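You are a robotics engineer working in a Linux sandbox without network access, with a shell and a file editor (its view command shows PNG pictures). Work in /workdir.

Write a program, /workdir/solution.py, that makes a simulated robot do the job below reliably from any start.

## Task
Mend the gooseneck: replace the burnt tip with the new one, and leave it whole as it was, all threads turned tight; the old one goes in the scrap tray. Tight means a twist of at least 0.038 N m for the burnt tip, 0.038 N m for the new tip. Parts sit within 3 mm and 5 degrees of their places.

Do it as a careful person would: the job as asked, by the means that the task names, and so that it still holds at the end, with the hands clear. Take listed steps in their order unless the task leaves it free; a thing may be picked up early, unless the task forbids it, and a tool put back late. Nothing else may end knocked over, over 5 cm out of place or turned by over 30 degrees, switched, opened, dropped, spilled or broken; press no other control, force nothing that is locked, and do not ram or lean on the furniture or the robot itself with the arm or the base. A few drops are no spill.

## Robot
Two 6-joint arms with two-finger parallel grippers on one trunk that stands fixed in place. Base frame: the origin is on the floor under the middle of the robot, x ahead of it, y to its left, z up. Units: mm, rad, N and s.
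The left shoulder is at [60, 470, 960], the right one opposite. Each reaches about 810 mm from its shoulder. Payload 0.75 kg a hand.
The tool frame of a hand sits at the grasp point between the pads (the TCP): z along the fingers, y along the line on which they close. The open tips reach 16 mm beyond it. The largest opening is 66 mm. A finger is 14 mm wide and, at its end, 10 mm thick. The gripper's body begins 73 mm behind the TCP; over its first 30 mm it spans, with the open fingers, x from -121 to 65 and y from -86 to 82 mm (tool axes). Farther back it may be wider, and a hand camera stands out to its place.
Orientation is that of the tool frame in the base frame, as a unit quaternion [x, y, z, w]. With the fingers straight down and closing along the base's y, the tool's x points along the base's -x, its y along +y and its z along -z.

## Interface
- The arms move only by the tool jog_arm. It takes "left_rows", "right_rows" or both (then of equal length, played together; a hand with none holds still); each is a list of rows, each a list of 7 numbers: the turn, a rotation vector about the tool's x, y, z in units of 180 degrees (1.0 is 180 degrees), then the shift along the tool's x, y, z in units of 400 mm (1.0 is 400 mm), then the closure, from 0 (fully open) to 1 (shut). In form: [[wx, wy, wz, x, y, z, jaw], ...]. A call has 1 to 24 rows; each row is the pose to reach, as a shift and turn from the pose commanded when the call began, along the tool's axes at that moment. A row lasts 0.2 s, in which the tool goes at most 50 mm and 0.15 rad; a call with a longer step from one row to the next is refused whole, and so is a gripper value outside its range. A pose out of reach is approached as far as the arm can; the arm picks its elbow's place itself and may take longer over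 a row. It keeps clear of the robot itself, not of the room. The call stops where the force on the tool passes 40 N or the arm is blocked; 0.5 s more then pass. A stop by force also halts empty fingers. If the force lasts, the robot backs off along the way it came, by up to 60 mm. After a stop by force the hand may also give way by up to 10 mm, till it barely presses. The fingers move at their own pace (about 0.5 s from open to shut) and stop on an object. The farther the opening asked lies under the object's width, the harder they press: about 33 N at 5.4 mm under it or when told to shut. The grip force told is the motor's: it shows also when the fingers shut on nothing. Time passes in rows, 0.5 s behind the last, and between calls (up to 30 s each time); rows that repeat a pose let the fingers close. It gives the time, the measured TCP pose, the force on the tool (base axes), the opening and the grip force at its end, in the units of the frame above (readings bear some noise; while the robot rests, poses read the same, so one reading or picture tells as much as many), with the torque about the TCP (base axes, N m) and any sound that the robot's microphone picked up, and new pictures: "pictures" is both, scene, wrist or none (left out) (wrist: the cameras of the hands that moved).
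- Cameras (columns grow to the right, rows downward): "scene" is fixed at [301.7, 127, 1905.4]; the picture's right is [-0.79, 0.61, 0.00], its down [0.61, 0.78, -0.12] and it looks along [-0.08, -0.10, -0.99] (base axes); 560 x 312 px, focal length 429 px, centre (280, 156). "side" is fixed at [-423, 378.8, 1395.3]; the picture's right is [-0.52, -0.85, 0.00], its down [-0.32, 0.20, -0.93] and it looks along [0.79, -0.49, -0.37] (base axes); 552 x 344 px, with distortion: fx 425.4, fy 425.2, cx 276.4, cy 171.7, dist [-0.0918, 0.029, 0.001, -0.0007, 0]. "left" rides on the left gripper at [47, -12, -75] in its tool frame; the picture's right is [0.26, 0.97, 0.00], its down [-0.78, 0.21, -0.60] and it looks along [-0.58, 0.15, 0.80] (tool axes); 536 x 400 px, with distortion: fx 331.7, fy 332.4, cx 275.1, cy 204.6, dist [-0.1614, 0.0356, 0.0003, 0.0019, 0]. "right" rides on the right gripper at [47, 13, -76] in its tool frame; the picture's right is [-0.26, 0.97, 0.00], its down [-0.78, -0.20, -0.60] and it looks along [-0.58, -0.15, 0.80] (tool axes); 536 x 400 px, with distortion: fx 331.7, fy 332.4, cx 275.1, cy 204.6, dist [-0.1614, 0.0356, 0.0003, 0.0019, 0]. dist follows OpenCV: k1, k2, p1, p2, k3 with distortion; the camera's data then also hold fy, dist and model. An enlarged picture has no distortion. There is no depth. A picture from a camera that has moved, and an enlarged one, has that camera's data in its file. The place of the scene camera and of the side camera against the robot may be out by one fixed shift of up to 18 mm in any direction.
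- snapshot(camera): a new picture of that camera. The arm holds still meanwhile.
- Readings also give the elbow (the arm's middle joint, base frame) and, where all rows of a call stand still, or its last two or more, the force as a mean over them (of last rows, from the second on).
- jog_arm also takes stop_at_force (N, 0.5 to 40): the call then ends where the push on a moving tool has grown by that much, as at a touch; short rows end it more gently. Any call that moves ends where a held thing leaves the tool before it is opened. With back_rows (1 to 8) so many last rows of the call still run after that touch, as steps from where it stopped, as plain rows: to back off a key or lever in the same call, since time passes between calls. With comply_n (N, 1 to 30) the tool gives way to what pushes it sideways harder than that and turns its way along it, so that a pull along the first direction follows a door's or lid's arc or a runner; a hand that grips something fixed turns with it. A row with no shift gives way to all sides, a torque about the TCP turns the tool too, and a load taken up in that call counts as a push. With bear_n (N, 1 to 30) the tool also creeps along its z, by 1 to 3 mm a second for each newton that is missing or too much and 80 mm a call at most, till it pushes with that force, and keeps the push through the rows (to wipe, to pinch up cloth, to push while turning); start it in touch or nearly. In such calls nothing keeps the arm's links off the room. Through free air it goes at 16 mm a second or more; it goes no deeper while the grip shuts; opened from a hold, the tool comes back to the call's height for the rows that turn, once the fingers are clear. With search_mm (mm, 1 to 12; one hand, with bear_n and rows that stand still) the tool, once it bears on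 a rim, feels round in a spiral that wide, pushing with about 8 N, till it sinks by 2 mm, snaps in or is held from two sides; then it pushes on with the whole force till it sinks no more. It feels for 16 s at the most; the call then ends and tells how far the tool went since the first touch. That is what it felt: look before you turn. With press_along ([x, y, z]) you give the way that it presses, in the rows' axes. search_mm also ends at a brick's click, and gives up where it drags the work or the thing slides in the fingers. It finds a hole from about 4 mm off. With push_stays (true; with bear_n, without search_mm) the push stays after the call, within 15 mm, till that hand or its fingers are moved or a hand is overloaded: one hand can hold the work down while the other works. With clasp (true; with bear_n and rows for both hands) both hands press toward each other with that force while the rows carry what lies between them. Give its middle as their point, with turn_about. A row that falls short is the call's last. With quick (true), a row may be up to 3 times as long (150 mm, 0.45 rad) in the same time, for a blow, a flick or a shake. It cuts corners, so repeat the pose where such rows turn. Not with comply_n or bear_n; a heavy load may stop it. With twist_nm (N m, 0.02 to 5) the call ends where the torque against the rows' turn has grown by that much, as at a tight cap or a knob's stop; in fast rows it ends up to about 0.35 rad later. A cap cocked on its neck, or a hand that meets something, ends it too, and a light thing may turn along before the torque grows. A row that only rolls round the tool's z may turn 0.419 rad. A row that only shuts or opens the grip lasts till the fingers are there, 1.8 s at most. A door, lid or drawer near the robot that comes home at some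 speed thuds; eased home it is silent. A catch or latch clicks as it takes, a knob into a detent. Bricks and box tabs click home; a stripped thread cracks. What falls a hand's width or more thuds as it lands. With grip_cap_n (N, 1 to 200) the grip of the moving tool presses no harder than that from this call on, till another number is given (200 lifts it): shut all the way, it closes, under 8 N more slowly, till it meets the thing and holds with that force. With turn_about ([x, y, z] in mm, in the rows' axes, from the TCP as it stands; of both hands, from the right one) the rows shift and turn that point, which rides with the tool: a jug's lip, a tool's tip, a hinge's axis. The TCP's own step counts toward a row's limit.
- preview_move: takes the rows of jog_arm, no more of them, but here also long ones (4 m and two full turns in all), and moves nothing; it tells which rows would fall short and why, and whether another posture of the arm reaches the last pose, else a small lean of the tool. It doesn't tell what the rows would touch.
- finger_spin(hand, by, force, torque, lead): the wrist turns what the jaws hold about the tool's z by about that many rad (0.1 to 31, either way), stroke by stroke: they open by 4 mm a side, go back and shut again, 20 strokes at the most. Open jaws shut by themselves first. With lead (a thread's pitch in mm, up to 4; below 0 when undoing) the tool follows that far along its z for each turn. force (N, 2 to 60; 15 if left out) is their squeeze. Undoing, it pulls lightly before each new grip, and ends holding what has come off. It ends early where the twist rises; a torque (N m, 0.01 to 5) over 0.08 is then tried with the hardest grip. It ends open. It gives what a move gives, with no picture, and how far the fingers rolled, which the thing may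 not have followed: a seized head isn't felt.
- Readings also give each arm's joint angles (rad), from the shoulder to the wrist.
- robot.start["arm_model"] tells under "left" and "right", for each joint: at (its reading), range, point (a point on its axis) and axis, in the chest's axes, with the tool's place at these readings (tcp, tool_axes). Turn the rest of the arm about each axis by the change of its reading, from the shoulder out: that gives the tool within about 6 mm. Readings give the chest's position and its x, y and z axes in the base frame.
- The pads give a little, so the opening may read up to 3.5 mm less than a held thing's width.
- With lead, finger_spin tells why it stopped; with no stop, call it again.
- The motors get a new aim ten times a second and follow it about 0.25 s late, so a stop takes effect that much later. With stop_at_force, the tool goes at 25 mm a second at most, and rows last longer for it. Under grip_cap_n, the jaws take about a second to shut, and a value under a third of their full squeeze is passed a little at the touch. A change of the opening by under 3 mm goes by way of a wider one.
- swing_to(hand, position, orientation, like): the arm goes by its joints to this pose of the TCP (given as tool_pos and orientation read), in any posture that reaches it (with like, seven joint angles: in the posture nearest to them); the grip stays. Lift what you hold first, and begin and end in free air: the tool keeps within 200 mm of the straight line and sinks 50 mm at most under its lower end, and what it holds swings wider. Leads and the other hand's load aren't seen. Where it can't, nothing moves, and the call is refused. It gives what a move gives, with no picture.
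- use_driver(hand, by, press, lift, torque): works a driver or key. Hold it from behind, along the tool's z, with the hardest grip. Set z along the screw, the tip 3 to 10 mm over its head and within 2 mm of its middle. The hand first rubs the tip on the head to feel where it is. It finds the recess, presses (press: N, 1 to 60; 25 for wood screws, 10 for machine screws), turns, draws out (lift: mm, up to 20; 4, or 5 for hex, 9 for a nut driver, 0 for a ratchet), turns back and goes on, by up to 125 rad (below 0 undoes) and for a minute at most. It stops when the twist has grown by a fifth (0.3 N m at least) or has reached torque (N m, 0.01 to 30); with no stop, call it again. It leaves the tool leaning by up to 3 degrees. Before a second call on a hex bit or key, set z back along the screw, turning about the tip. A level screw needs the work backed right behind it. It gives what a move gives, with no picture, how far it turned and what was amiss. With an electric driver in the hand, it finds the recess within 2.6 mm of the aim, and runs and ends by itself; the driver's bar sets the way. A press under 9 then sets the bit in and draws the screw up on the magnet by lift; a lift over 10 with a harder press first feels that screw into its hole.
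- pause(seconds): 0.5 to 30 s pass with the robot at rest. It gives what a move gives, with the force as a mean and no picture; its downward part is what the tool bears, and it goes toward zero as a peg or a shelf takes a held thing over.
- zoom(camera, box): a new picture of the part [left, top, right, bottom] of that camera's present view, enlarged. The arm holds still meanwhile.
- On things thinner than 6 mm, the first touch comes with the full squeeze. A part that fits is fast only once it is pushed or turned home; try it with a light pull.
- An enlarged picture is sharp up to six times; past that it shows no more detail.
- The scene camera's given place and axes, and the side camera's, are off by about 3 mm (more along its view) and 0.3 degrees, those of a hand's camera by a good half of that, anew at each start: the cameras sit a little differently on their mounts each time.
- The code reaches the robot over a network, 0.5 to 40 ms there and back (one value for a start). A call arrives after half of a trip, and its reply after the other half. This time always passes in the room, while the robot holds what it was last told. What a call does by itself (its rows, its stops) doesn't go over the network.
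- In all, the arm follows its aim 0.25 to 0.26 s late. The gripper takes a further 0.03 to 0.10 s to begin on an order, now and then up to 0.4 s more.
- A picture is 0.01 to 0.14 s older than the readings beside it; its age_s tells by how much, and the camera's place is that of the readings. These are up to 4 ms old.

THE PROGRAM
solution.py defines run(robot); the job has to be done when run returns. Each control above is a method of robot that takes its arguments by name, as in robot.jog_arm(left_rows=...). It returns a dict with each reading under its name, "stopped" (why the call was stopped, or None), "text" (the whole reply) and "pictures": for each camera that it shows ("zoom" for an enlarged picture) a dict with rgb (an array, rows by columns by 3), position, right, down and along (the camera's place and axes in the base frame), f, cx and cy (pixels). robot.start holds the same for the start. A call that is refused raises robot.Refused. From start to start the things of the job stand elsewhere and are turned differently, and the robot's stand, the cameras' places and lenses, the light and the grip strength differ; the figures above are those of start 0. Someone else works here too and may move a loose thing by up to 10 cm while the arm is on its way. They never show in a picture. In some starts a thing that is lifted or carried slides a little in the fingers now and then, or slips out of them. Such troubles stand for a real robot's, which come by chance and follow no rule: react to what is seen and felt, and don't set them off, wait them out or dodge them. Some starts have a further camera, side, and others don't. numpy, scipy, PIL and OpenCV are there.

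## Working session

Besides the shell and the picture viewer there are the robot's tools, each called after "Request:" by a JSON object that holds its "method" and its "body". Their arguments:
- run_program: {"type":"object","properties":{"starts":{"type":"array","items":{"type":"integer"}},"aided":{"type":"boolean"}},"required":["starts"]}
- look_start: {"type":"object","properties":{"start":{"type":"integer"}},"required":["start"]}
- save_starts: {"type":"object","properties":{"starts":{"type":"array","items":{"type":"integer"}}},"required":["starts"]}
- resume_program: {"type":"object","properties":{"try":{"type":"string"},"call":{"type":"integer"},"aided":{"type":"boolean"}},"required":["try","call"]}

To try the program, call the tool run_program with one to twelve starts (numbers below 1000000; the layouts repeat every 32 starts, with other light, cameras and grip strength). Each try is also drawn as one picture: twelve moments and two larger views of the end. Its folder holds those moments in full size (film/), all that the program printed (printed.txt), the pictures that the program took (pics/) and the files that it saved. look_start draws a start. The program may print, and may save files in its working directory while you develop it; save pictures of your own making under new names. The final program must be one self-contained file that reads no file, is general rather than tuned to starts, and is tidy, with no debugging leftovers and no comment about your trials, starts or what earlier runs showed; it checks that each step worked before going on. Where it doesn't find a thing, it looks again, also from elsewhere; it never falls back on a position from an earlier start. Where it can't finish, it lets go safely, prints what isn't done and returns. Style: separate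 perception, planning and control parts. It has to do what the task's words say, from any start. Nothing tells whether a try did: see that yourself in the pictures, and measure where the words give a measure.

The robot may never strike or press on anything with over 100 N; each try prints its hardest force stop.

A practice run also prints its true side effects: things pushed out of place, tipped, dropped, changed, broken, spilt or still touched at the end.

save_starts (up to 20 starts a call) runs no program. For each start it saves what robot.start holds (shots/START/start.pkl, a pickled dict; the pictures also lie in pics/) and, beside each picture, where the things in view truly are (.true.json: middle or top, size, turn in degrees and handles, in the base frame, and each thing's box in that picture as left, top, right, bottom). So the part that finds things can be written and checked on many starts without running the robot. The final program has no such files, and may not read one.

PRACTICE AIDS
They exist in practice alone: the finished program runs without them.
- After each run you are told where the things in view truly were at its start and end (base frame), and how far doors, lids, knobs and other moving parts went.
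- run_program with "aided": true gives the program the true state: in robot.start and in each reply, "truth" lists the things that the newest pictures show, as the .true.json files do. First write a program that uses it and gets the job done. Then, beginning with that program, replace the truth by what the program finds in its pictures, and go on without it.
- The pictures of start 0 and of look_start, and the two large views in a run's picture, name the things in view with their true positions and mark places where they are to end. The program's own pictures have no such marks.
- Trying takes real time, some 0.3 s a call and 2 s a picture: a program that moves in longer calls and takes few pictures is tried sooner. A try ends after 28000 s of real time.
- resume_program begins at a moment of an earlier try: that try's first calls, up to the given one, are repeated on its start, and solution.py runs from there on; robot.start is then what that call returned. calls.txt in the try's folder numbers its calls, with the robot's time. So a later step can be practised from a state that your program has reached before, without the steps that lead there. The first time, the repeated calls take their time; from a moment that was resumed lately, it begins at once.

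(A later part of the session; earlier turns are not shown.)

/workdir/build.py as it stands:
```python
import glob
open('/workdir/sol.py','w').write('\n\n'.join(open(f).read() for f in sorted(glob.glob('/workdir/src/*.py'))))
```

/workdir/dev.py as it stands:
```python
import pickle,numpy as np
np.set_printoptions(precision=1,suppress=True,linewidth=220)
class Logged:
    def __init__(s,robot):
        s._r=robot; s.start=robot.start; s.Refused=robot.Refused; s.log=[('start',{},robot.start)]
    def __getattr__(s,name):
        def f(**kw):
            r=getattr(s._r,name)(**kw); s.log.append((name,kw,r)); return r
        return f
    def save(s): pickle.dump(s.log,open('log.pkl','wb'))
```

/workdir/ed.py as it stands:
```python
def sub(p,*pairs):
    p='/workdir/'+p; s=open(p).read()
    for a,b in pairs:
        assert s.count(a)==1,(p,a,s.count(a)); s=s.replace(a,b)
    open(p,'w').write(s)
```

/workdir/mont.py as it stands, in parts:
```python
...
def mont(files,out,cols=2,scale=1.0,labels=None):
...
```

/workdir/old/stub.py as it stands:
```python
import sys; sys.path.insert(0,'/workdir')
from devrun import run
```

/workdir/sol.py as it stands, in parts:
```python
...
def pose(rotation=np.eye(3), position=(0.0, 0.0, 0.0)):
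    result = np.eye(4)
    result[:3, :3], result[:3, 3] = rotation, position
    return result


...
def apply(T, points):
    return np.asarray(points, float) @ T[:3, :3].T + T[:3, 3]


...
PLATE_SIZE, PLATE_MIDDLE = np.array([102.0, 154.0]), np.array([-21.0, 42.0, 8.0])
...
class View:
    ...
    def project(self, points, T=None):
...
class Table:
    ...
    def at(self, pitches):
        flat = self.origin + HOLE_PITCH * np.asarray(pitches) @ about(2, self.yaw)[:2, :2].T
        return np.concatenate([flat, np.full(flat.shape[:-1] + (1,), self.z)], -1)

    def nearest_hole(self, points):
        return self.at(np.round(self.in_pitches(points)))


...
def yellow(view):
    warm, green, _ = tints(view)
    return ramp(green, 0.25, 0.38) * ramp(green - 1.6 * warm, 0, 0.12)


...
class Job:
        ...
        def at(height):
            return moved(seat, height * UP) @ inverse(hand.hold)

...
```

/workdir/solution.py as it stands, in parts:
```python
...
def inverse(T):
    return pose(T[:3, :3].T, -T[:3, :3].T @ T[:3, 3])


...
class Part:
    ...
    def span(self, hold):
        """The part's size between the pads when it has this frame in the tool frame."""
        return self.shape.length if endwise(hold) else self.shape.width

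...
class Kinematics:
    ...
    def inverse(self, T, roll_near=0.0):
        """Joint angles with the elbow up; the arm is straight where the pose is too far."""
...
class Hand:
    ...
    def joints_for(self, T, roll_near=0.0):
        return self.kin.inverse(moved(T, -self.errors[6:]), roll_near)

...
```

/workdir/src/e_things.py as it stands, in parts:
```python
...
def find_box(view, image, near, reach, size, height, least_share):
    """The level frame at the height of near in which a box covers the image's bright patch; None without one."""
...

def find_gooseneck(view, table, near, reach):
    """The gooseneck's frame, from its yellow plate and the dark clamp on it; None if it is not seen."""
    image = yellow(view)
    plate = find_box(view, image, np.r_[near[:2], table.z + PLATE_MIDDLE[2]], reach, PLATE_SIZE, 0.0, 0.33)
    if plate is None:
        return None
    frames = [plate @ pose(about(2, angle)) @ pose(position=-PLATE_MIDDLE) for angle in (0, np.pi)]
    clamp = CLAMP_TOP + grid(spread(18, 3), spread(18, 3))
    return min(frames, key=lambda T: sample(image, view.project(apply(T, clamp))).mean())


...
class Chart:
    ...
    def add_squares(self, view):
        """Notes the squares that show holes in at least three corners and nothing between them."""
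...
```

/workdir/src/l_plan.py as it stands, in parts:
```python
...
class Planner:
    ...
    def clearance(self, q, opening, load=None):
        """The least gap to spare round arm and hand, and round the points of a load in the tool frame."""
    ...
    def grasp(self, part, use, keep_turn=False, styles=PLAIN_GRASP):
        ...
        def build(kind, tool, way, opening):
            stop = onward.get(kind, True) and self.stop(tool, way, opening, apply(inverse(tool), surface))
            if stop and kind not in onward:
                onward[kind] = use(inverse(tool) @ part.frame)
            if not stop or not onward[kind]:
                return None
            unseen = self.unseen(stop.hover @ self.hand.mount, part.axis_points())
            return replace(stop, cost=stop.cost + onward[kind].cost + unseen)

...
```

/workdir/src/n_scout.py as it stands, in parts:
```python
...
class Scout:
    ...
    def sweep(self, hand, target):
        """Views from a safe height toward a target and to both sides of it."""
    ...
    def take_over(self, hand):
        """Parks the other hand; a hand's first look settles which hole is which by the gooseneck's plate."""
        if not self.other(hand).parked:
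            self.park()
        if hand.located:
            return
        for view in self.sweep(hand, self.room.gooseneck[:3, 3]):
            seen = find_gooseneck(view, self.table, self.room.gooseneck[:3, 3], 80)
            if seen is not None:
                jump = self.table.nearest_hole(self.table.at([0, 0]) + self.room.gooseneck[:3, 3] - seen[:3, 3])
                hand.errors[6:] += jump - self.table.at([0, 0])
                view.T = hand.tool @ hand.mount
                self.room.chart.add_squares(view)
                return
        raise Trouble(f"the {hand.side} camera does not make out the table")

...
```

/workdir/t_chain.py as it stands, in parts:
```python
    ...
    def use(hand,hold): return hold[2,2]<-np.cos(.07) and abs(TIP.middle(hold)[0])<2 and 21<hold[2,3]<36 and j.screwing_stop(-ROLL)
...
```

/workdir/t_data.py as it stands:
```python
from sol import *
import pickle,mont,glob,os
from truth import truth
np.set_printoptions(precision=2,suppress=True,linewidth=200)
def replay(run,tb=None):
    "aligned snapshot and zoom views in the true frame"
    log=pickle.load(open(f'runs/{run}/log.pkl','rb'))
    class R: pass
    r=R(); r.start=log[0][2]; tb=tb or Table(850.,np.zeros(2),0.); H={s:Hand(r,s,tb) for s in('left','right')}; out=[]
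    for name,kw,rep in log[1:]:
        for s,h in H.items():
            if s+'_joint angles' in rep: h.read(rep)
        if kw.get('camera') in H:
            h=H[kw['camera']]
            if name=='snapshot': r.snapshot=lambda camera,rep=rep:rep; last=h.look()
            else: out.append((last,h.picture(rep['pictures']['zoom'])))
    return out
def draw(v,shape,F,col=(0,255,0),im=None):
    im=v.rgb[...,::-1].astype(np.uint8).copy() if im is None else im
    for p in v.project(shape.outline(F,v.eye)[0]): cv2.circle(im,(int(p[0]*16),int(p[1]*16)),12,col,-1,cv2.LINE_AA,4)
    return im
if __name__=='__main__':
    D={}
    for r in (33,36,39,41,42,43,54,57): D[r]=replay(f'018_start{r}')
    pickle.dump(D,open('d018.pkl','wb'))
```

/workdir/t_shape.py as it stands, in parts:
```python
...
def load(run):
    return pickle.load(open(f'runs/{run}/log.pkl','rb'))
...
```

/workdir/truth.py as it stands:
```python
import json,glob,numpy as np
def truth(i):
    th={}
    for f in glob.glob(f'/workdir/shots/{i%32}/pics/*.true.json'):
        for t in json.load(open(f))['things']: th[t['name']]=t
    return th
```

Request:
{"method": "run_program", "body": {"starts": [343,347,353,358,384,320,361,377], "aided": true}}

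```text
start 343: the program ran to its end; ended at 543 s after 363 calls; force stops 0; side effects: none; picture: runs/050_start343/film.png
truly, at the start (base frame, mm): new tip middle [502.0, -200.0, 868.0], turned 13.0 degrees; push-on nozzle middle [400.0, -250.0, 975.0], turned -90.0 degrees; burnt tip middle [400.0, -250.0, 986.0], turned -90.0 degrees; scrap top [365.0, -10.0, 854.0], turned -79.0 degrees
truly, at the end (base frame, mm): new tip middle [400.0, -250.0, 986.0], turned -164.0 degrees; push-on nozzle middle [400.0, -250.0, 975.0], turned -61.0 degrees; burnt tip middle [358.0, -16.0, 859.0], turned -38.0 degrees; scrap top [363.0, -7.0, 854.0], turned -86.0 degrees
truly, parts that move: torch trigger slides from 0 (shut) to 3 (open) mm: -0 at the start, -0 to -0 on the way, -0 at the end
Mishap in taking the nozzle off: the nozzle slipped out of the fingers.
Mishap in taking the nozzle off: the fingers missed the nozzle.
Mishap in putting the nozzle on: the right arm was stopped: stopped in row 10 (right hand): the held thing left the tool; the commanded pose is now the measured one.
The gooseneck is mended.

start 347: the program ran to its end; ended at 476 s after 302 calls; force stops 0; side effects: none; picture: runs/050_start347/film.png
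truly, at the start (base frame, mm): new tip middle [454.0, -182.0, 868.0], turned 81.0 degrees; push-on nozzle middle [400.0, -250.0, 975.0], turned -90.0 degrees; burnt tip middle [400.0, -250.0, 986.0], turned -90.0 degrees; scrap top [397.0, -79.0, 854.0], turned -90.0 degrees; scrap tray middle [397.0, -79.0, 862.0], turned -90.0 degrees
truly, at the end (base frame, mm): new tip middle [400.0, -250.0, 986.0], turned -95.0 degrees; push-on nozzle middle [400.0, -251.0, 975.0], turned 101.0 degrees; burnt tip middle [389.0, -83.0, 859.0], turned -48.0 degrees; scrap top [396.0, -79.0, 854.0], turned -90.0 degrees
truly, parts that move: torch trigger slides from 0 (shut) to 3 (open) mm: -0 at the start, -0 to -0 on the way, -0 at the end
Mishap in taking the nozzle off: the nozzle slipped out of the fingers.
The gooseneck is mended.

start 353: the program ran to its end; ended at 1558 s after 620 calls; force stops 0; side effects: none; picture: runs/050_start353/film.png
truly, at the start (base frame, mm): new tip middle [415.0, -130.0, 868.0], turned -104.0 degrees; push-on nozzle middle [350.0, -200.0, 975.0], turned -90.0 degrees; burnt tip middle [350.0, -200.0, 986.0], turned -90.0 degrees; scrap top [326.0, 44.0, 854.0], turned -73.0 degrees; scrap tray middle [326.0, 44.0, 862.0], turned -73.0 degrees; wire brush middle [560.0, -150.0, 870.0], turned -85.0 degrees
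truly, at the end (base frame, mm): new tip middle [415.0, -130.0, 868.0], turned -104.0 degrees; push-on nozzle middle [331.0, 23.0, 866.0], turned -38.0 degrees; scrap top [326.0, 43.0, 854.0], turned -73.0 degrees; scrap tray middle [326.0, 43.0, 862.0], turned -73.0 degrees; steel test strip middle [575.0, 100.0, 853.0], turned -95.0 degrees; steel test strip middle [580.0, 260.0, 853.0], turned -87.0 degrees; wire brush middle [560.0, -150.0, 870.0], turned -85.0 degrees
truly, parts that move: torch trigger slides from 0 (shut) to 3 (open) mm: -0 at the start, -0 to -0 on the way, -0 at the end
Mishap in taking the nozzle off: the nozzle slipped out of the fingers.
Mishap in taking the nozzle off: the nozzle has been moved.
dir/devrun.py", line 13, in g
    r=f(self,*a,**k)
  File "/workdir/sol.py", line 1469, in look
    self.come_to_rest()
    ~~~~~~~~~~~~~~~~~^^
  File "/workdir/sol.py", line 1600, in come_to_rest
    self.wait(0.5)
    ~~~~~~~~~^^^^^
  File "/workdir/sol.py", line 1594, in wait
    self.read(self.robot.pause(seconds=seconds))
    ~~~~~~~~~^^^^^^^^^^^^^^^^^^^^^^^^^^^^^^^^^^^
  File "/workdir/devrun.py", line 14, in g
    if after: after(self,r,b,*a,**k)
              ~~~~~^^^^^^^^^^^^^^^^^
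  File "/workdir/devrun.py", line 19, in rd
    if len(S['robot'].log)>CAP: raise KeyboardInterrupt('dev cap')
                                ^^^^^^^^^^^^^^^^^^^^^^^^^^^^^^^^^^
KeyboardInterrupt: dev cap

start 358: the program ran to its end; ended at 668 s after 390 calls; force stops 0; side effects: none; picture: runs/050_start358/film.png
truly, at the start (base frame, mm): new tip middle [260.0, -92.0, 855.0], turned 92.0 degrees; push-on nozzle middle [350.0, -150.0, 975.0], turned -90.0 degrees; burnt tip middle [350.0, -150.0, 986.0], turned -90.0 degrees; scrap top [452.0, -187.0, 854.0], turned -140.0 degrees; scrap tray middle [452.0, -187.0, 862.0], turned -140.0 degrees; wire brush middle [560.0, -100.0, 870.0], turned -85.0 degrees; steel test strip middle [580.0, 310.0, 853.0], turned -87.0 degrees
truly, at the end (base frame, mm): new tip middle [350.0, -150.0, 986.0], turned 178.0 degrees; push-on nozzle middle [350.0, -150.0, 975.0], turned -90.0 degrees; burnt tip middle [440.0, -191.0, 859.0], turned -60.0 degrees; scrap top [452.0, -187.0, 854.0], turned -140.0 degrees; scrap tray middle [452.0, -187.0, 862.0], turned -140.0 degrees; steel test strip middle [580.0, 310.0, 853.0], turned -87.0 degrees
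truly, parts that move: torch trigger slides from 0 (shut) to 3 (open) mm: -0 at the start, -0 to -0 on the way, -0 at the end
Mishap in taking the nozzle off: the nozzle slipped out of the fingers.
Mishap in taking the nozzle off: the nozzle has been moved.
The gooseneck is mended.

start 384: the program ran to its end; ended at 611 s after 355 calls; force stops 0; side effects: none; picture: runs/050_start384/film.png
truly, at the start (base frame, mm): new tip middle [254.0, 51.0, 868.0], turned -151.0 degrees; push-on nozzle middle [350.0, 0.0, 975.0], turned -90.0 degrees; scrap top [374.0, 188.0, 854.0], turned -68.0 degrees; scrap tray middle [374.0, 188.0, 862.0], turned -68.0 degrees; steel test strip middle [575.0, 300.0, 853.0], turned -95.0 degrees
truly, at the end (base frame, mm): new tip middle [350.0, 0.0, 986.0], turned -8.0 degrees; push-on nozzle middle [350.0, 0.0, 975.0], turned -84.0 degrees; burnt tip middle [378.0, 180.0, 859.0], turned 37.0 degrees; scrap top [374.0, 188.0, 854.0], turned -68.0 degrees; steel test strip middle [580.0, 460.0, 853.0], turned -87.0 degrees; scrap tray middle [374.0, 188.0, 862.0], turned -68.0 degrees; steel test strip middle [575.0, 300.0, 853.0], turned -95.0 degrees
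truly, parts that move: torch trigger slides from 0 (shut) to 3 (open) mm: -0 at the start, -0 to -0 on the way, -0 at the end
Mishap in taking the nozzle off: the nozzle slipped out of the fingers.
The gooseneck is mended.

start 320: the program ran to its end; ended at 136 s after 67 calls; force stops 0; side effects: none; picture: runs/050_start320/film.png
truly, at the start (base frame, mm): new tip middle [254.0, 51.0, 868.0], turned -151.0 degrees; push-on nozzle middle [350.0, 0.0, 975.0], turned -90.0 degrees; burnt tip middle [350.0, 0.0, 986.0], turned -90.0 degrees; scrap top [374.0, 188.0, 854.0], turned -68.0 degrees; scrap tray middle [374.0, 188.0, 862.0], turned -68.0 degrees; wire brush middle [560.0, 50.0, 870.0], turned -85.0 degrees; steel test strip middle [575.0, 300.0, 853.0], turned -95.0 degrees
truly, at the end (base frame, mm): new tip middle [254.0, 51.0, 868.0], turned -151.0 degrees; push-on nozzle middle [387.0, 199.0, 866.0], turned 32.0 degrees; burnt tip middle [350.0, 0.0, 986.0], turned -90.0 degrees; scrap top [373.0, 189.0, 854.0], turned -68.0 degrees; steel test strip middle [580.0, 460.0, 853.0], turned -87.0 degrees; scrap tray middle [373.0, 189.0, 862.0], turned -68.0 degrees; steel test strip middle [575.0, 300.0, 853.0], turned -95.0 degrees
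Mishap in taking the nozzle off: the nozzle slipped out of the fingers.
Giving up taking the nozzle off: the nozzle lies where it cannot be grasped.
Not done: taking the nozzle off, unscrewing the burnt tip, scrapping the burnt tip, screwing the new tip in, putting the nozzle on.

start 361: the program ran to its end; ended at 450 s after 298 calls; force stops 0; side effects: none; picture: runs/050_start361/film.png
truly, at the start (base frame, mm): new tip middle [413.0, 59.0, 868.0], turned 98.0 degrees; push-on nozzle middle [350.0, 100.0, 975.0], turned -90.0 degrees; scrap top [449.0, 176.0, 854.0], turned -177.0 degrees; scrap tray middle [449.0, 176.0, 862.0], turned -177.0 degrees; wire brush middle [560.0, 150.0, 870.0], turned -85.0 degrees
truly, at the end (base frame, mm): new tip middle [350.0, 100.0, 986.0], turned -171.0 degrees; push-on nozzle middle [350.0, 100.0, 975.0], turned -62.0 degrees; burnt tip middle [447.0, 186.0, 859.0], turned 41.0 degrees; scrap top [449.0, 176.0, 854.0], turned -177.0 degrees; steel test strip middle [575.0, 400.0, 853.0], turned -95.0 degrees; steel test strip middle [580.0, 560.0, 853.0], turned -87.0 degrees; scrap tray middle [449.0, 176.0, 862.0], turned -177.0 degrees
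truly, parts that move: torch trigger slides from 0 (shut) to 3 (open) mm: -0 at the start, -0 to -0 on the way, -0 at the end
Mishap in taking the nozzle off: the nozzle slipped out of the fingers.
The gooseneck is mended.

start 377: the program ran to its end; ended at 529 s after 329 calls; force stops 0; side effects: none; picture: runs/050_start377/film.png
truly, at the start (base frame, mm): new tip middle [339.0, 89.0, 868.0], turned 155.0 degrees; push-on nozzle middle [350.0, -50.0, 975.0], turned -90.0 degrees; burnt tip middle [350.0, -50.0, 986.0], turned -90.0 degrees; scrap top [446.0, 92.0, 854.0], turned -81.0 degrees; scrap tray middle [446.0, 92.0, 862.0], turned -81.0 degrees; wire brush middle [560.0, 0.0, 870.0], turned -85.0 degrees
truly, at the end (base frame, mm): new tip middle [350.0, -50.0, 986.0], turned 6.0 degrees; push-on nozzle middle [350.0, -50.0, 975.0], turned -94.0 degrees; burnt tip middle [447.0, 83.0, 859.0], turned -13.0 degrees; scrap top [446.0, 92.0, 854.0], turned -81.0 degrees; steel test strip middle [580.0, 410.0, 853.0], turned -87.0 degrees
truly, parts that move: torch trigger slides from 0 (shut) to 3 (open) mm: -0 at the start, -0 to -0 on the way, -0 at the end
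The gooseneck is mended.
```

```bash
cd /workdir && cp old/sol048.py solution.py; rm tray.flag; for d in runs/050_*; do echo $d; sed -n '/DROP/,/unscrew_burnt/p' $d/trace.txt | grep -E "DROP|measure|pick|shut|PRINT|release|!!" | cut -c1-170 | head -14; done
```

```text
runs/050_start320
 43  93.0 DROP nozzle [ 18.9 155.   47.3] ax[  7.4 -12.6  55.4]
 46  96.8 PRINT Mishap in taking the nozzle off: the nozzle slipped out of the fingers.
 48  99.7 release [ 19.5 154.4 123.6] ax[  7.  -12.4  55.5] F [ 1.8 -2.3  0.6]
 63 116.9 measure nozzle [ 36.8 200.7  12. ] True 0.78/0.74 [ 54.3 171.5  15.9] ax[-30.1  48.7   0.1]
 63 116.9 PRINT Giving up taking the nozzle off: the nozzle lies where it cannot be grasped.
 67 136.3 PRINT Not done: taking the nozzle off, unscrewing the burnt tip, scrapping the burnt tip, screwing the new tip in, putting the nozzle on.
runs/050_start343
 44  82.7 DROP nozzle [-12.  230.9  46.9] ax[-16.4  -4.   54.8]
 47  86.7 PRINT Mishap in taking the nozzle off: the nozzle slipped out of the fingers.
 49  89.6 release [-11.7 231.2 117.6] ax[-16.3  -3.8  54.8] F [ 1.   1.2 -0.1]
 64 108.0 measure nozzle [ -7.  226.8  32.5] True 0.84/0.90 [-13.8 229.9   3.9] ax[ 0.  -0.  57.3]
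 64 108.0 pick right nozzle [-13.8 229.9   3.9] ax[ 0.  -0.  57.3] lean 5 cost 0.3 [ 0.9  0.7  0.8  0.1  1.6 -0.7]
 74 129.5 PRINT Mishap in taking the nozzle off: the fingers missed the nozzle.
 91 151.6 measure nozzle [ -8.4 226.9  32.5] True 0.91/0.90 [-15.5 227.8   3.9] ax[-0.  -0.  57.3]
 91 151.6 pick right nozzle [-15.5 227.8   3.9] ax[-0.  -0.  57.3] lean 10 cost 0.5 [ 1.   0.7  0.8 -0.2  1.6  1.2]
103 168.7 shut nozzle 23.4 hold [ 3.5 -0.  35.8] [ -9.9   0.  -56.4]
117 189.5 release [ 74.7 -74.   -0.9] ax[ 0.  -0.1 57.3] F [ 0.1  0.5 -0.2]
runs/050_start347
 49  91.8 DROP nozzle [  3.4 192.5  42.6] ax[-21.1  -3.8  53.1]
 52  95.9 PRINT Mishap in taking the nozzle off: the nozzle slipped out of the fingers.
 54  99.2 release [  6.2 191.6 123.4] ax[-21.5  -4.3  53. ] F [ 0.5 -0.1  0.8]
 70 118.7 measure nozzle [-24.1 204.1  32.5] True 0.90/0.86 [  0.8 189.8  14.2] ax[-48.9  -6.   29.2]
 70 118.7 pick right nozzle [  0.8 189.8  14.2] ax[-48.9  -6.   29.2] lean 24 cost 0.9 [ 1.   0.4  1.4 -0.4  1.1 -2.1]
 82 141.1 shut nozzle 22.9 hold [17.4 -0.  30.5] [-32.9   0.  -46.9]
 95 167.0 release [125.2 -25.6  -0.2] ax[-0.  -0.1 57.3] F [1.6 0.3 1. ]
runs/050_start353
 45  84.9 DROP nozzle [  7.1 227.3  45. ] ax[-31.7  -9.8  46.7]
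 48  88.7 PRINT Mishap in taking the nozzle off: the nozzle slipped out of the fingers.
 50  91.6 release [  6.4 230.  120.3] ax[-31.9 -10.   46.6] F [0.9 2.6 0.2]
 67 115.5 measure nozzle [-11.1 218.8  12. ] True 0.85/0.71 [  2.7 248.7  16. ] ax[-35.7 -44.8   0.1]
 72 150.0 pick left nozzle [  2.7 248.7  16. ] ax[-35.7 -44.8   0.1] lean 0 cost 1.5 [-1.   0.2  1.7 -0.   1.2  1.2]
 77 161.7 PRINT Mishap in taking the nozzle off: the nozzle has been moved.
100 208.2 measure nozzle [-11.  219.3  12. ] False 0.32/0.38 False
114 249.5 measure nozzle [  7.6 233.5  32.5] False 0.16/0.01 False
127 286.4 measure nozzle [-103.7  463.7   32.5] False 0.33/1.00 False
142 321.6 measure nozzle [-13.2 223.2  12. ] False 0.30/0.18 False
155 362.9 measure nozzle [-91.9 521.8  32.5] False 0.32/1.00 False
172 413.1 measure nozzle [251.4 172.5  12. ] False 0.38/0.94 False
184 457.7 measure nozzle [255.7 228.2  12. ] False 0.32/0.74 False
201 516.4 measure nozzle [-57.2 297.   12. ] False 0.33/1.00 False
runs/050_start358
 43  78.8 DROP nozzle [ 94.4 -28.3  47.3] ax[ 1.7 14.  55.5]
 46  82.8 PRINT Mishap in taking the nozzle off: the nozzle slipped out of the fingers.
 48  85.7 release [ 95.6 -27.7 124.7] ax[ 1.2 13.7 55.6] F [-1.4 -1.7 -0.6]
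 63 102.6 measure nozzle [ 93.5 -54.1  12. ] True 0.79/0.87 [ 97.7 -19.   15.9] ax[ -8.5 -56.7  -0.1]
 63 102.6 pick right nozzle [ 97.7 -19.   15.9] ax[ -8.5 -56.7  -0.1] lean 5 cost 2.8 [0.6 0.4 1.5 0.1 1.3 2.3]
 74 132.8 shut nozzle 22.7 hold [30.  -0.   8.2] [-57.1   0.   -5. ]
 89 169.1 release [-47.7 192.5  13. ] ax[-48.3 -30.9   0.1] F [-1.2 -4.6  1.2]
 90 171.8 pick right nozzle [-47.7 192.5  12.1] ax[-48.3 -30.9   0.1] lean 30 cost 1.5 [ 1.3  0.4  1.5 -0.4  0.9 -2.2]
 95 190.9 PRINT Mishap in taking the nozzle off: the nozzle has been moved.
114 223.4 measure nozzle [-64.2 158.3  12. ] True 0.96/0.98 [-37.7 177.8  12.1] ax[-48.3 -30.8  -0. ]
runs/050_start361
 45  82.8 DROP nozzle [88.8 82.5 46.8] ax[ 4.4 13.3 55.6]
 48  86.5 PRINT Mishap in taking the nozzle off: the nozzle slipped out of the fingers.
 50  89.5 release [ 90.1  79.4 123.5] ax[ 4.2 13.8 55.5] F [0.8 0.1 0. ]
 65 106.1 measure nozzle [86.8 75.5 32.5] True 0.72/0.55 [84.1 73.7  3.9] ax[ 0.   0.  57.3]
 65 106.1 pick left nozzle [84.1 73.7  3.9] ax[ 0.   0.  57.3] lean -0 cost 0.1 [-0.7  0.4  1.3 -0.   1.4 -0.1]
 77 125.3 shut nozzle 23.2 hold [ 0.1 -0.  35.1] [  0.1   0.  -57.3]
 89 142.6 release [-22.3 175.4   0.1] ax[ 0.  -0.1 57.3] F [ 0.  -0.4 -0.8]
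runs/050_start377
runs/050_start384
 47 105.8 DROP nozzle [ 23.5 214.6  46.1] ax[-3.1 26.1 50.9]
 50 109.8 PRINT Mishap in taking the nozzle off: the nozzle slipped out of the fingers.
 52 112.7 release [ 24.3 214.  126.1] ax[-3.7 26.7 50.5] F [-0.7  0.  -0.4]
 67 130.1 measure nozzle [102.5 461.   12. ] True 0.84/0.78 [133.1 453.1  12. ] ax[-54.5  17.8  -0.1]
```

```bash
cd /workdir && sed -n '/DROP/,$p' runs/050_start353/trace.txt | cut -c1-170 | head -40; ls runs/050_start353/*.jpg | head -20 | xargs -n1 basename | tr '\n' ' '; echo; sed -n '/DROP/,$p' runs/050_start343/trace.txt | cut -c1-170 | sed -n 5,20p
```

```text
 45  84.9 DROP nozzle [  7.1 227.3  45. ] ax[-31.7  -9.8  46.7]
 48  88.7 PRINT Mishap in taking the nozzle off: the nozzle slipped out of the fingers.
 50  91.6 release [  6.4 230.  120.3] ax[-31.9 -10.   46.6] F [0.9 2.6 0.2]
 60 106.2 look r True (0, 0) [-2.4 -0.5 -0.8] z100
 66 115.5 look r True (0, 0) [-0.5 -0.3 -2.7] z114
 67 115.5 measure nozzle [-11.1 218.8  12. ] True 0.85/0.71 [  2.7 248.7  16. ] ax[-35.7 -44.8   0.1]
 72 150.0 look l True (0, 0) [ 1.7 20.3  0.8] z261
 72 150.0 pick left nozzle [  2.7 248.7  16. ] ax[-35.7 -44.8   0.1] lean 0 cost 1.5 [-1.   0.2  1.7 -0.   1.2  1.2]
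 76 161.7 look l True (0, 0) [-0.7 -0.4 -1.3] z97
 77 161.7 confirm False 0.17/0.15 [0. 0. 0.]
 77 161.7 PRINT Mishap in taking the nozzle off: the nozzle has been moved.
 89 178.2 look l True (0, 0) [0.1 0.2 0.8] z100
 94 184.9 look l True (0, 0) [ 0.9  2.5 -2.1] z97
 99 208.2 look l True (0, 0) [-0.6 -3.4  2. ] z105
100 208.2 measure nozzle [-11.  219.3  12. ] False 0.32/0.38 False
104 226.3 look l True (0, 0) [-0.7 -0.   0.7] z104
108 232.5 look l True (0, 0) [ 1.4  1.2 -1. ] z99
109 232.5 TRAY MOVED [ 26.7 143.6   0. ] ax[ 0.   0.  57.3]
113 249.5 look l True (0, 0) [-1.3  0.1  0.4] z104
114 249.5 measure nozzle [  7.6 233.5  32.5] False 0.16/0.01 False
117 260.1 look l True (0, 0) [-2.  -0.2  1.1] z122
121 265.5 look l True (0, 0) [ 0.5  1.8 -1.3] z76
126 286.4 look l True (0, 0) [-0.5 -0.6  0.8] z122
127 286.4 measure nozzle [-103.7  463.7   32.5] False 0.33/1.00 False
130 301.7 look l True (0, 0) [ 1.4 -0.7  0.8] z102
136 309.6 look l True (0, 0) [0.5 0.4 0.9] z99
141 321.6 look l True (0, 0) [-0.1 -0.9  0. ] z102
142 321.6 measure nozzle [-13.2 223.2  12. ] False 0.30/0.18 False
145 332.8 look l True (0, 0) [-2.6  1.7 -0. ] z120
149 338.9 look l True (0, 0) [ 1.1  1.1 -1.2] z75
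154 362.9 look l True (0, 0) [-1.6 -0.8  1.1] z121
155 362.9 measure nozzle [-91.9 521.8  32.5] False 0.32/1.00 False
158 378.6 look l True (0, 0) [ 1.7 -1.  -0.2] z108
162 386.5 look l True (0, 0) [-0.8  1.5 -1.4] z98
166 392.3 look l True (0, 0) [-0.5  1.1 -1.8] z75
171 413.1 look l True (0, 0) [-0.3 -0.3 -0.6] z94
172 413.1 measure nozzle [251.4 172.5  12. ] False 0.38/0.94 False
183 457.7 look l True (0, 0) [ 0.2 -0.9 -0.3] z78
184 457.7 measure nozzle [255.7 228.2  12. ] False 0.32/0.74 False
187 479.4 look l True (0, 0) [ 0.5 -1.1  0.1] z112
f017_neck0.jpg f017_neck1.jpg f026_meas0.jpg f026_meas1.jpg f032_conf0.jpg f042_hold0.jpg f067_meas0.jpg f067_meas1.jpg f077_conf0.jpg f100_meas0.jpg f100_meas1.jpg f114_meas0.jpg f114_meas1.jpg f127_meas0.jpg f127_meas1.jpg f142_meas0.jpg f142_meas1.jpg f155_meas0.jpg f155_meas1.jpg f172_meas0.jpg 
 64 108.0 TRAY MOVED [-36.3 240.1   0. ] ax[ 0.   0.  57.3]
 64 108.0 measure nozzle [ -7.  226.8  32.5] True 0.84/0.90 [-13.8 229.9   3.9] ax[ 0.  -0.  57.3]
 64 108.0 pick right nozzle [-13.8 229.9   3.9] ax[ 0.  -0.  57.3] lean 5 cost 0.3 [ 0.9  0.7  0.8  0.1  1.6 -0.7]
 69 118.8 confirm True 0.88/0.85 [0.1 0.  0. ]
 73 124.0 settle 1 [ 0.2 -0.3 -1. ] F [-1.7 -2.  -0.3]
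 74 129.5 PRINT Mishap in taking the nozzle off: the fingers missed the nozzle.
 91 151.6 measure nozzle [ -8.4 226.9  32.5] True 0.91/0.90 [-15.5 227.8   3.9] ax[-0.  -0.  57.3]
 91 151.6 pick right nozzle [-15.5 227.8   3.9] ax[-0.  -0.  57.3] lean 10 cost 0.5 [ 1.   0.7  0.8 -0.2  1.6  1.2]
 96 159.9 confirm True 0.88/0.39 [-0.  -0.1  0. ]
100 164.6 look r True (0, 0) [-1.   0.6  0.8] z46
102 167.5 settle 2 [-0.5  0.4  0.3] F [2.  5.  2.7]
103 168.7 shut nozzle 23.4 hold [ 3.5 -0.  35.8] [ -9.9   0.  -56.4]
107 177.3 look r True (0, 0) [ 0.9 -0.7 -1. ] z110
108 177.3 hold q 0.93/0.82 [ 2.5 -0.2 35.7] [ -7.8   0.  -56.8] foot [ 77.1 -75.3  74.9]
113 184.3 look r False (0, 0) [0.3 0.1 0.3] z42
114 184.3 hold q 0.92/0.82 [ 2.5 -0.2 35.7] [ -7.8   0.  -56.8] foot [ 73.6 -75.6   6.1]
```

```bash
cd /workdir && cat > t_jump.py <<'E'
from t_data import *
run=sys.argv[1] if 0 else '050_start353'
import devrun,sol,os,sys
log=pickle.load(open(f'runs/{run}/log.pkl','rb'))
class Fake:
    class Refused(Exception): pass
    def __init__(s,log): s.log=log; s.k=0; s.start=log[0][2]
    def __getattr__(s,name):
        def f(**kw):
            s.k+=1; n,k0,rep=s.log[s.k]
            if n!=name or s.k>73: raise KeyboardInterrupt('diverged at %d'%s.k)
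            return rep
        return f
fg=sol.find_gooseneck
def spy(view,table,near,reach):
    r=fg(view,table,near,reach); print('near',near,'seen',None if r is None else (r[:3,3],np.degrees(np.arctan2(r[1,0],r[0,0]))))
    pickle.dump((view,table,near,reach,r),open('/tmp/jump.pkl','wb')); return r
sol.find_gooseneck=spy
os.makedirs('/tmp/rp',exist_ok=True); os.chdir('/tmp/rp'); devrun.Logged.save=lambda s:None
devrun.run(Fake(log))
view,table,near,reach,r=pickle.load(open('/tmp/jump.pkl','rb'))
im=view.rgb[...,::-1].clip(0,255).astype(np.uint8).copy()
for F,c in ((r,(0,0,255)),(pose(position=near),(0,255,0))):
    cv2.polylines(im,[view.project(apply(F,PLATE_MIDDLE+np.array([[-1,-1,0],[1,-1,0],[1,1,0],[-1,1,0]])*np.r_[PLATE_SIZE/2,0])).astype(np.int32)],True,c,1)
cv2.imwrite('/workdir/v/m.png',np.hstack([im,cv2.cvtColor((yellow(view)*view.clear*255).astype(np.uint8),cv2.COLOR_GRAY2BGR)]))
E
sed -i 's/^run=sys.argv.*/run="050_start353"/' t_jump.py; python3 t_jump.py 2>&1 | grep -v "^ \|^$" | tail
```

```text
near [500.   0. 860.] seen (array([ 346.5, -187.3,  848.4]), np.float64(-0.716197243913529))
near [ 346.5 -187.3  848.4] seen (array([ 340. , -189. ,  848.4]), np.float64(0.716197243913529))
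Mishap in taking the nozzle off: the right arm was stopped: it fell short.
"/workdir/devrun.py", line 13, in g
KeyboardInterrupt: diverged at 45
```

View /workdir/v/m.png

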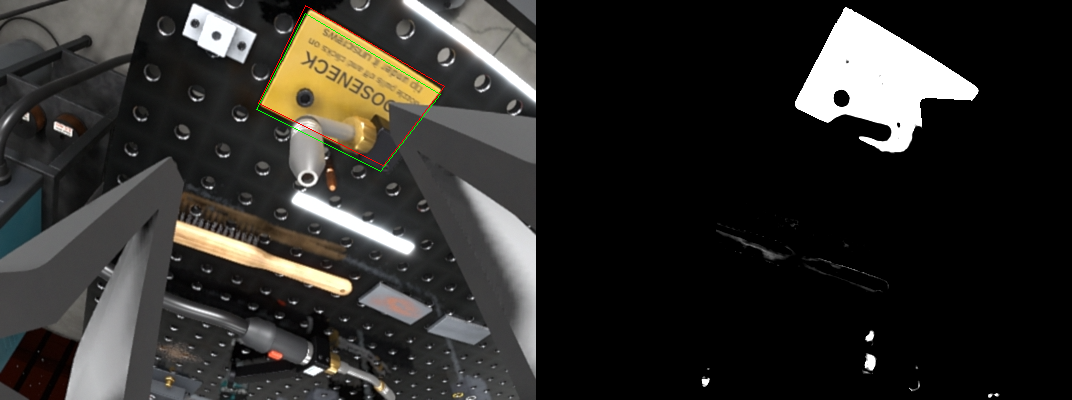

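```bash
cd /workdir && touch tray.flag; python3 t_jump.py 2>&1 | grep  "near" | tail; rm tray.flag
```

```text
near [500.   0. 860.] seen (array([ 346.5, -187.3,  848.4]), np.float64(-0.716197243913529))
near [ 346.5 -187.3  848.4] seen (array([ 340. , -189. ,  848.4]), np.float64(0.716197243913529))
near [ 341.8 -185.9  848.4] seen (array([293.4, -95.7, 848.4]), np.float64(176.4476616701889))
```

View /workdir/v/m.png

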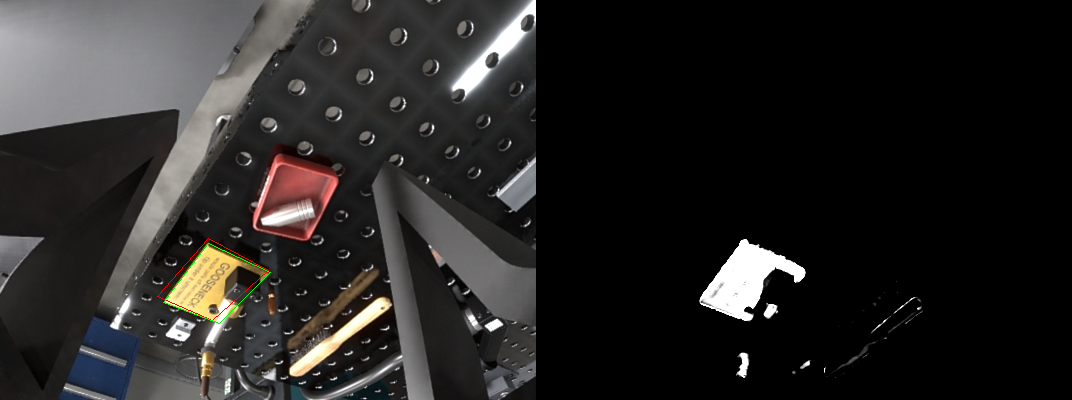

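```bash
cd /workdir && python3 - <<'E'
from ed import sub
sub('src/e_things.py',
('''def find_gooseneck(view, table, near, reach):
    """The gooseneck's frame, from its yellow plate and the dark clamp on it; None if it is not seen."""
    image = yellow(view)
    plate = find_box(view, image, np.r_[near[:2], table.z + PLATE_MIDDLE[2]], reach, PLATE_SIZE, 0.0, 0.33)
    if plate is None:
        return None
''','''def find_plate(view, table, near, reach):
    """A frame at the middle of the gooseneck's yellow plate, either way round; None if it is not seen."""
    return find_box(view, yellow(view), np.r_[near[:2], table.z + PLATE_MIDDLE[2]], reach, PLATE_SIZE, 0.0, 0.33)


def find_gooseneck(view, table, near, reach):
    """The gooseneck's frame, from its plate and the dark clamp on it; None if it is not seen."""
    plate, image = find_plate(view, table, near, reach), yellow(view)
    if plate is None:
        return None
'''))
sub('src/n_scout.py',
('''        for view in self.sweep(hand, self.room.gooseneck[:3, 3]):
            seen = find_gooseneck(view, self.table, self.room.gooseneck[:3, 3], 80)
            if seen is not None:
                jump = self.table.nearest_hole(self.table.at([0, 0]) + self.room.gooseneck[:3, 3] - seen[:3, 3])
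                hand.errors[6:] += jump - self.table.at([0, 0])
                view.T = hand.tool @ hand.mount
                self.room.chart.add_squares(view)
                return
''','''        plate, origin = apply(self.room.gooseneck, PLATE_MIDDLE), self.table.at([0, 0])
        for view in self.sweep(hand, self.room.gooseneck[:3, 3]):
            seen = find_plate(view, self.table, plate, 80)
            if seen is not None:
                hand.errors[6:] += self.table.nearest_hole(origin + plate - seen[:3, 3]) - origin
                view.T = hand.tool @ hand.mount
                self.room.chart.add_squares(view)
                return
'''))
E
python3 build.py; python3 - <<'E'
import pickle,numpy as np,cv2
np.set_printoptions(precision=1,suppress=True,linewidth=200)
log=pickle.load(open('/workdir/runs/050_start343/log.pkl','rb'))
for k in range(69,78):
    n,kw,r=log[k]; print(k,n,r.get('clock'),r.get('right_tool_pos'),r.get('right_gripper_width'),r.get('right_gripper_force'),r.get('right_wrist_force'),r.get('heard'),r.get('stopped'),[(t['name'],t['centre']) for t in r.get('truth') or [] if 'nozz' in t['name']])
ims=[r['pictures'][c]['rgb'][...,::-1] for n,kw,r in log[67:92] for c in r.get('pictures',{}) if c in('right',)]
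import sys; sys.path.insert(0,'/workdir'); import mont; mont.mont([np.ascontiguousarray(i) for i in ims[:3]],'/workdir/v/m.png',3,0.9)
E
```

```text
69 zoom None None None None None None None [('push-on nozzle', [388.0, -20.0, 886.0])]
70 jog_arm 121.5 [390.1, -27.6, 894.6] 40.1 0.0 [3.6, 5.1, 0.4] None None [('push-on nozzle', [388.0, -20.0, 886.0])]
71 pause 122.5 [390.0, -27.7, 894.6] 40.1 0.0 [3.3, 4.8, 0.9] None None [('push-on nozzle', [388.0, -20.0, 886.0])]
72 snapshot None None None None None None None [('push-on nozzle', [388.0, -20.0, 886.0])]
73 jog_arm 124.0 [389.2, -27.4, 888.4] 40.1 0.0 [-1.7, -2.0, -0.3] None None [('push-on nozzle', [388.0, -20.0, 886.0])]
74 jog_arm 129.5 [389.6, -27.9, 888.5] 25.5 31.8 [-0.7, -0.4, -1.0] None None [('push-on nozzle', [387.0, -22.0, 887.0])]
75 pause 131.6 [389.6, -27.9, 888.5] 25.5 30.7 [-1.3, 0.0, -0.9] None None [('push-on nozzle', [387.0, -22.0, 887.0])]
76 jog_arm 132.5 [389.6, -27.8, 888.6] 41.7 0.0 [-1.7, -1.5, -1.5] None None [('push-on nozzle', [386.0, -22.0, 886.0])]
77 jog_arm 134.2 [388.8, -28.5, 904.0] 41.7 0.1 [2.4, 2.9, -0.3] None None [('push-on nozzle', [386.0, -22.0, 886.0])]
```

View /workdir/v/m.png

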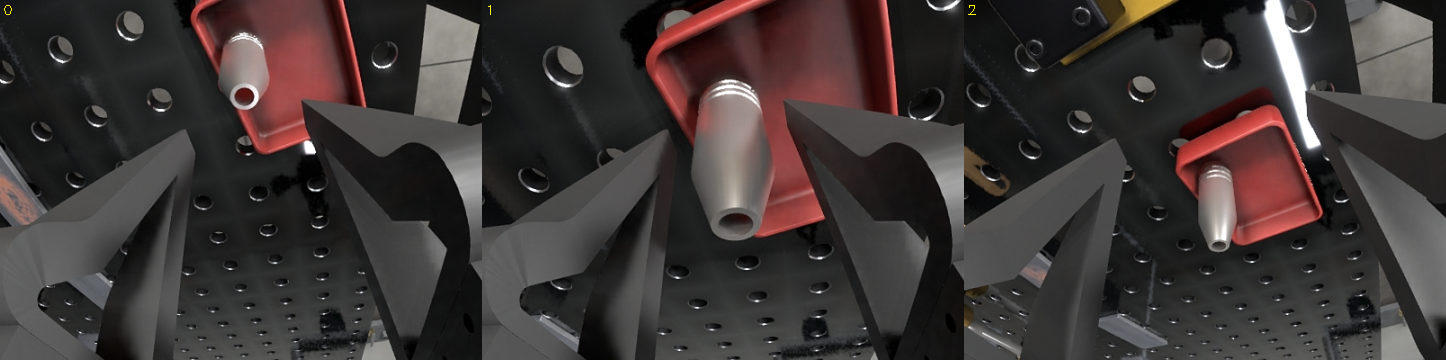

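```bash
cd /workdir && python3 - <<'E'
from ed import sub
sub('src/l_plan.py',
('''            stop = onward.get(kind, True) and self.stop(tool, way, opening, apply(inverse(tool), surface))
            if stop and kind not in onward:
                onward[kind] = use(inverse(tool) @ part.frame)
            if not stop or not onward[kind]:
                return None
''','''            hold = inverse(tool) @ part.frame
            stop = onward.get(kind, True) and self.stop(tool, way, opening, apply(inverse(tool), surface))
            if not stop or self.clearance(self.hand.joints_for(tool), part.span(hold)) < 0:
                return None
            if kind not in onward:
                onward[kind] = use(hold)
            if not onward[kind]:
                return None
'''))
E
python3 build.py; export OMP_NUM_THREADS=1 OPENBLAS_NUM_THREADS=1; python3 -u t_chain.py $(seq 0 15) > /tmp/a1.txt 2>&1 & python3 -u t_chain.py $(seq 16 31) > /tmp/a2.txt 2>&1; wait; cat /tmp/a[12].txt | cut -c1-150; touch drops.flag; cp old/stub.py solution.py; echo 800 > cap.txt
```

```text
0 l [125 125] ['use'] 24.8s
1 r [ 75 -75] ['use'] 11.6s
2 r [ 75 -75] ['use'] 11.9s
3 r [ 75 -75] ['use'] 10.6s
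4 r [ 75 -75] ['r:stand l25/25', 'use'] 14.3s
5 r [  75 -125] ['use'] 8.7s
6 r [75 75] ['r:lay l0/0', 'r:stand l35/55', 'use'] 47.9s
7 r [ 75 -75] ['use'] 7.9s
8 l [-75 175] ['use'] 21.9s
9 l [ 25 175] ['use'] 10.3s
10 r [ 75 -75] ['r:stand l25/25', 'use'] 13.9s
11 r [ 75 -75] ['r:lay l0/0', 'r:stand l35/55', 'use'] 21.7s
12 l [ 75 175] ['use'] 11.1s
13 r [ 75 -75] ['use'] 10.1s
14 r [ 75 -75] ['use'] 11.6s
15 r [125 -25] ['use'] 13.6s
16 r [-125  -75] handover [-125   25] ['use'] ['use'] 60.4s
17 r [ 75 -75] ['r:stand l38/45', 'use'] 9.2s
18 r [ 75 -75] ['use'] 9.1s
19 r [ 75 -75] ['use'] 7.8s
20 r [ 75 -75] ['use'] 8.7s
21 r [ 75 -75] ['r:stand l20/20', 'use'] 14.0s
22 r [ 75 -75] ['r:lay l20/20', 'r:stand l35/55', 'use'] 20.5s
23 r [ 75 -75] ['use'] 8.1s
24 r [ 75 -75] ['use'] 7.7s
25 r [ 75 -75] ['l:stand l20/20', 'use'] 16.7s
26 r [ 75 -75] ['use'] 7.4s
27 r [ 75 -75] ['use'] 7.8s
28 r [  75 -125] ['use'] 8.8s
29 l [125 125] ['l:stand l40/40', 'use'] 38.0s
30 r [  75 -125] ['r:stand l10/10', 'use'] 18.4s
31 r [ 75 -75] ['r:stand l15/15', 'use'] 25.8s
```

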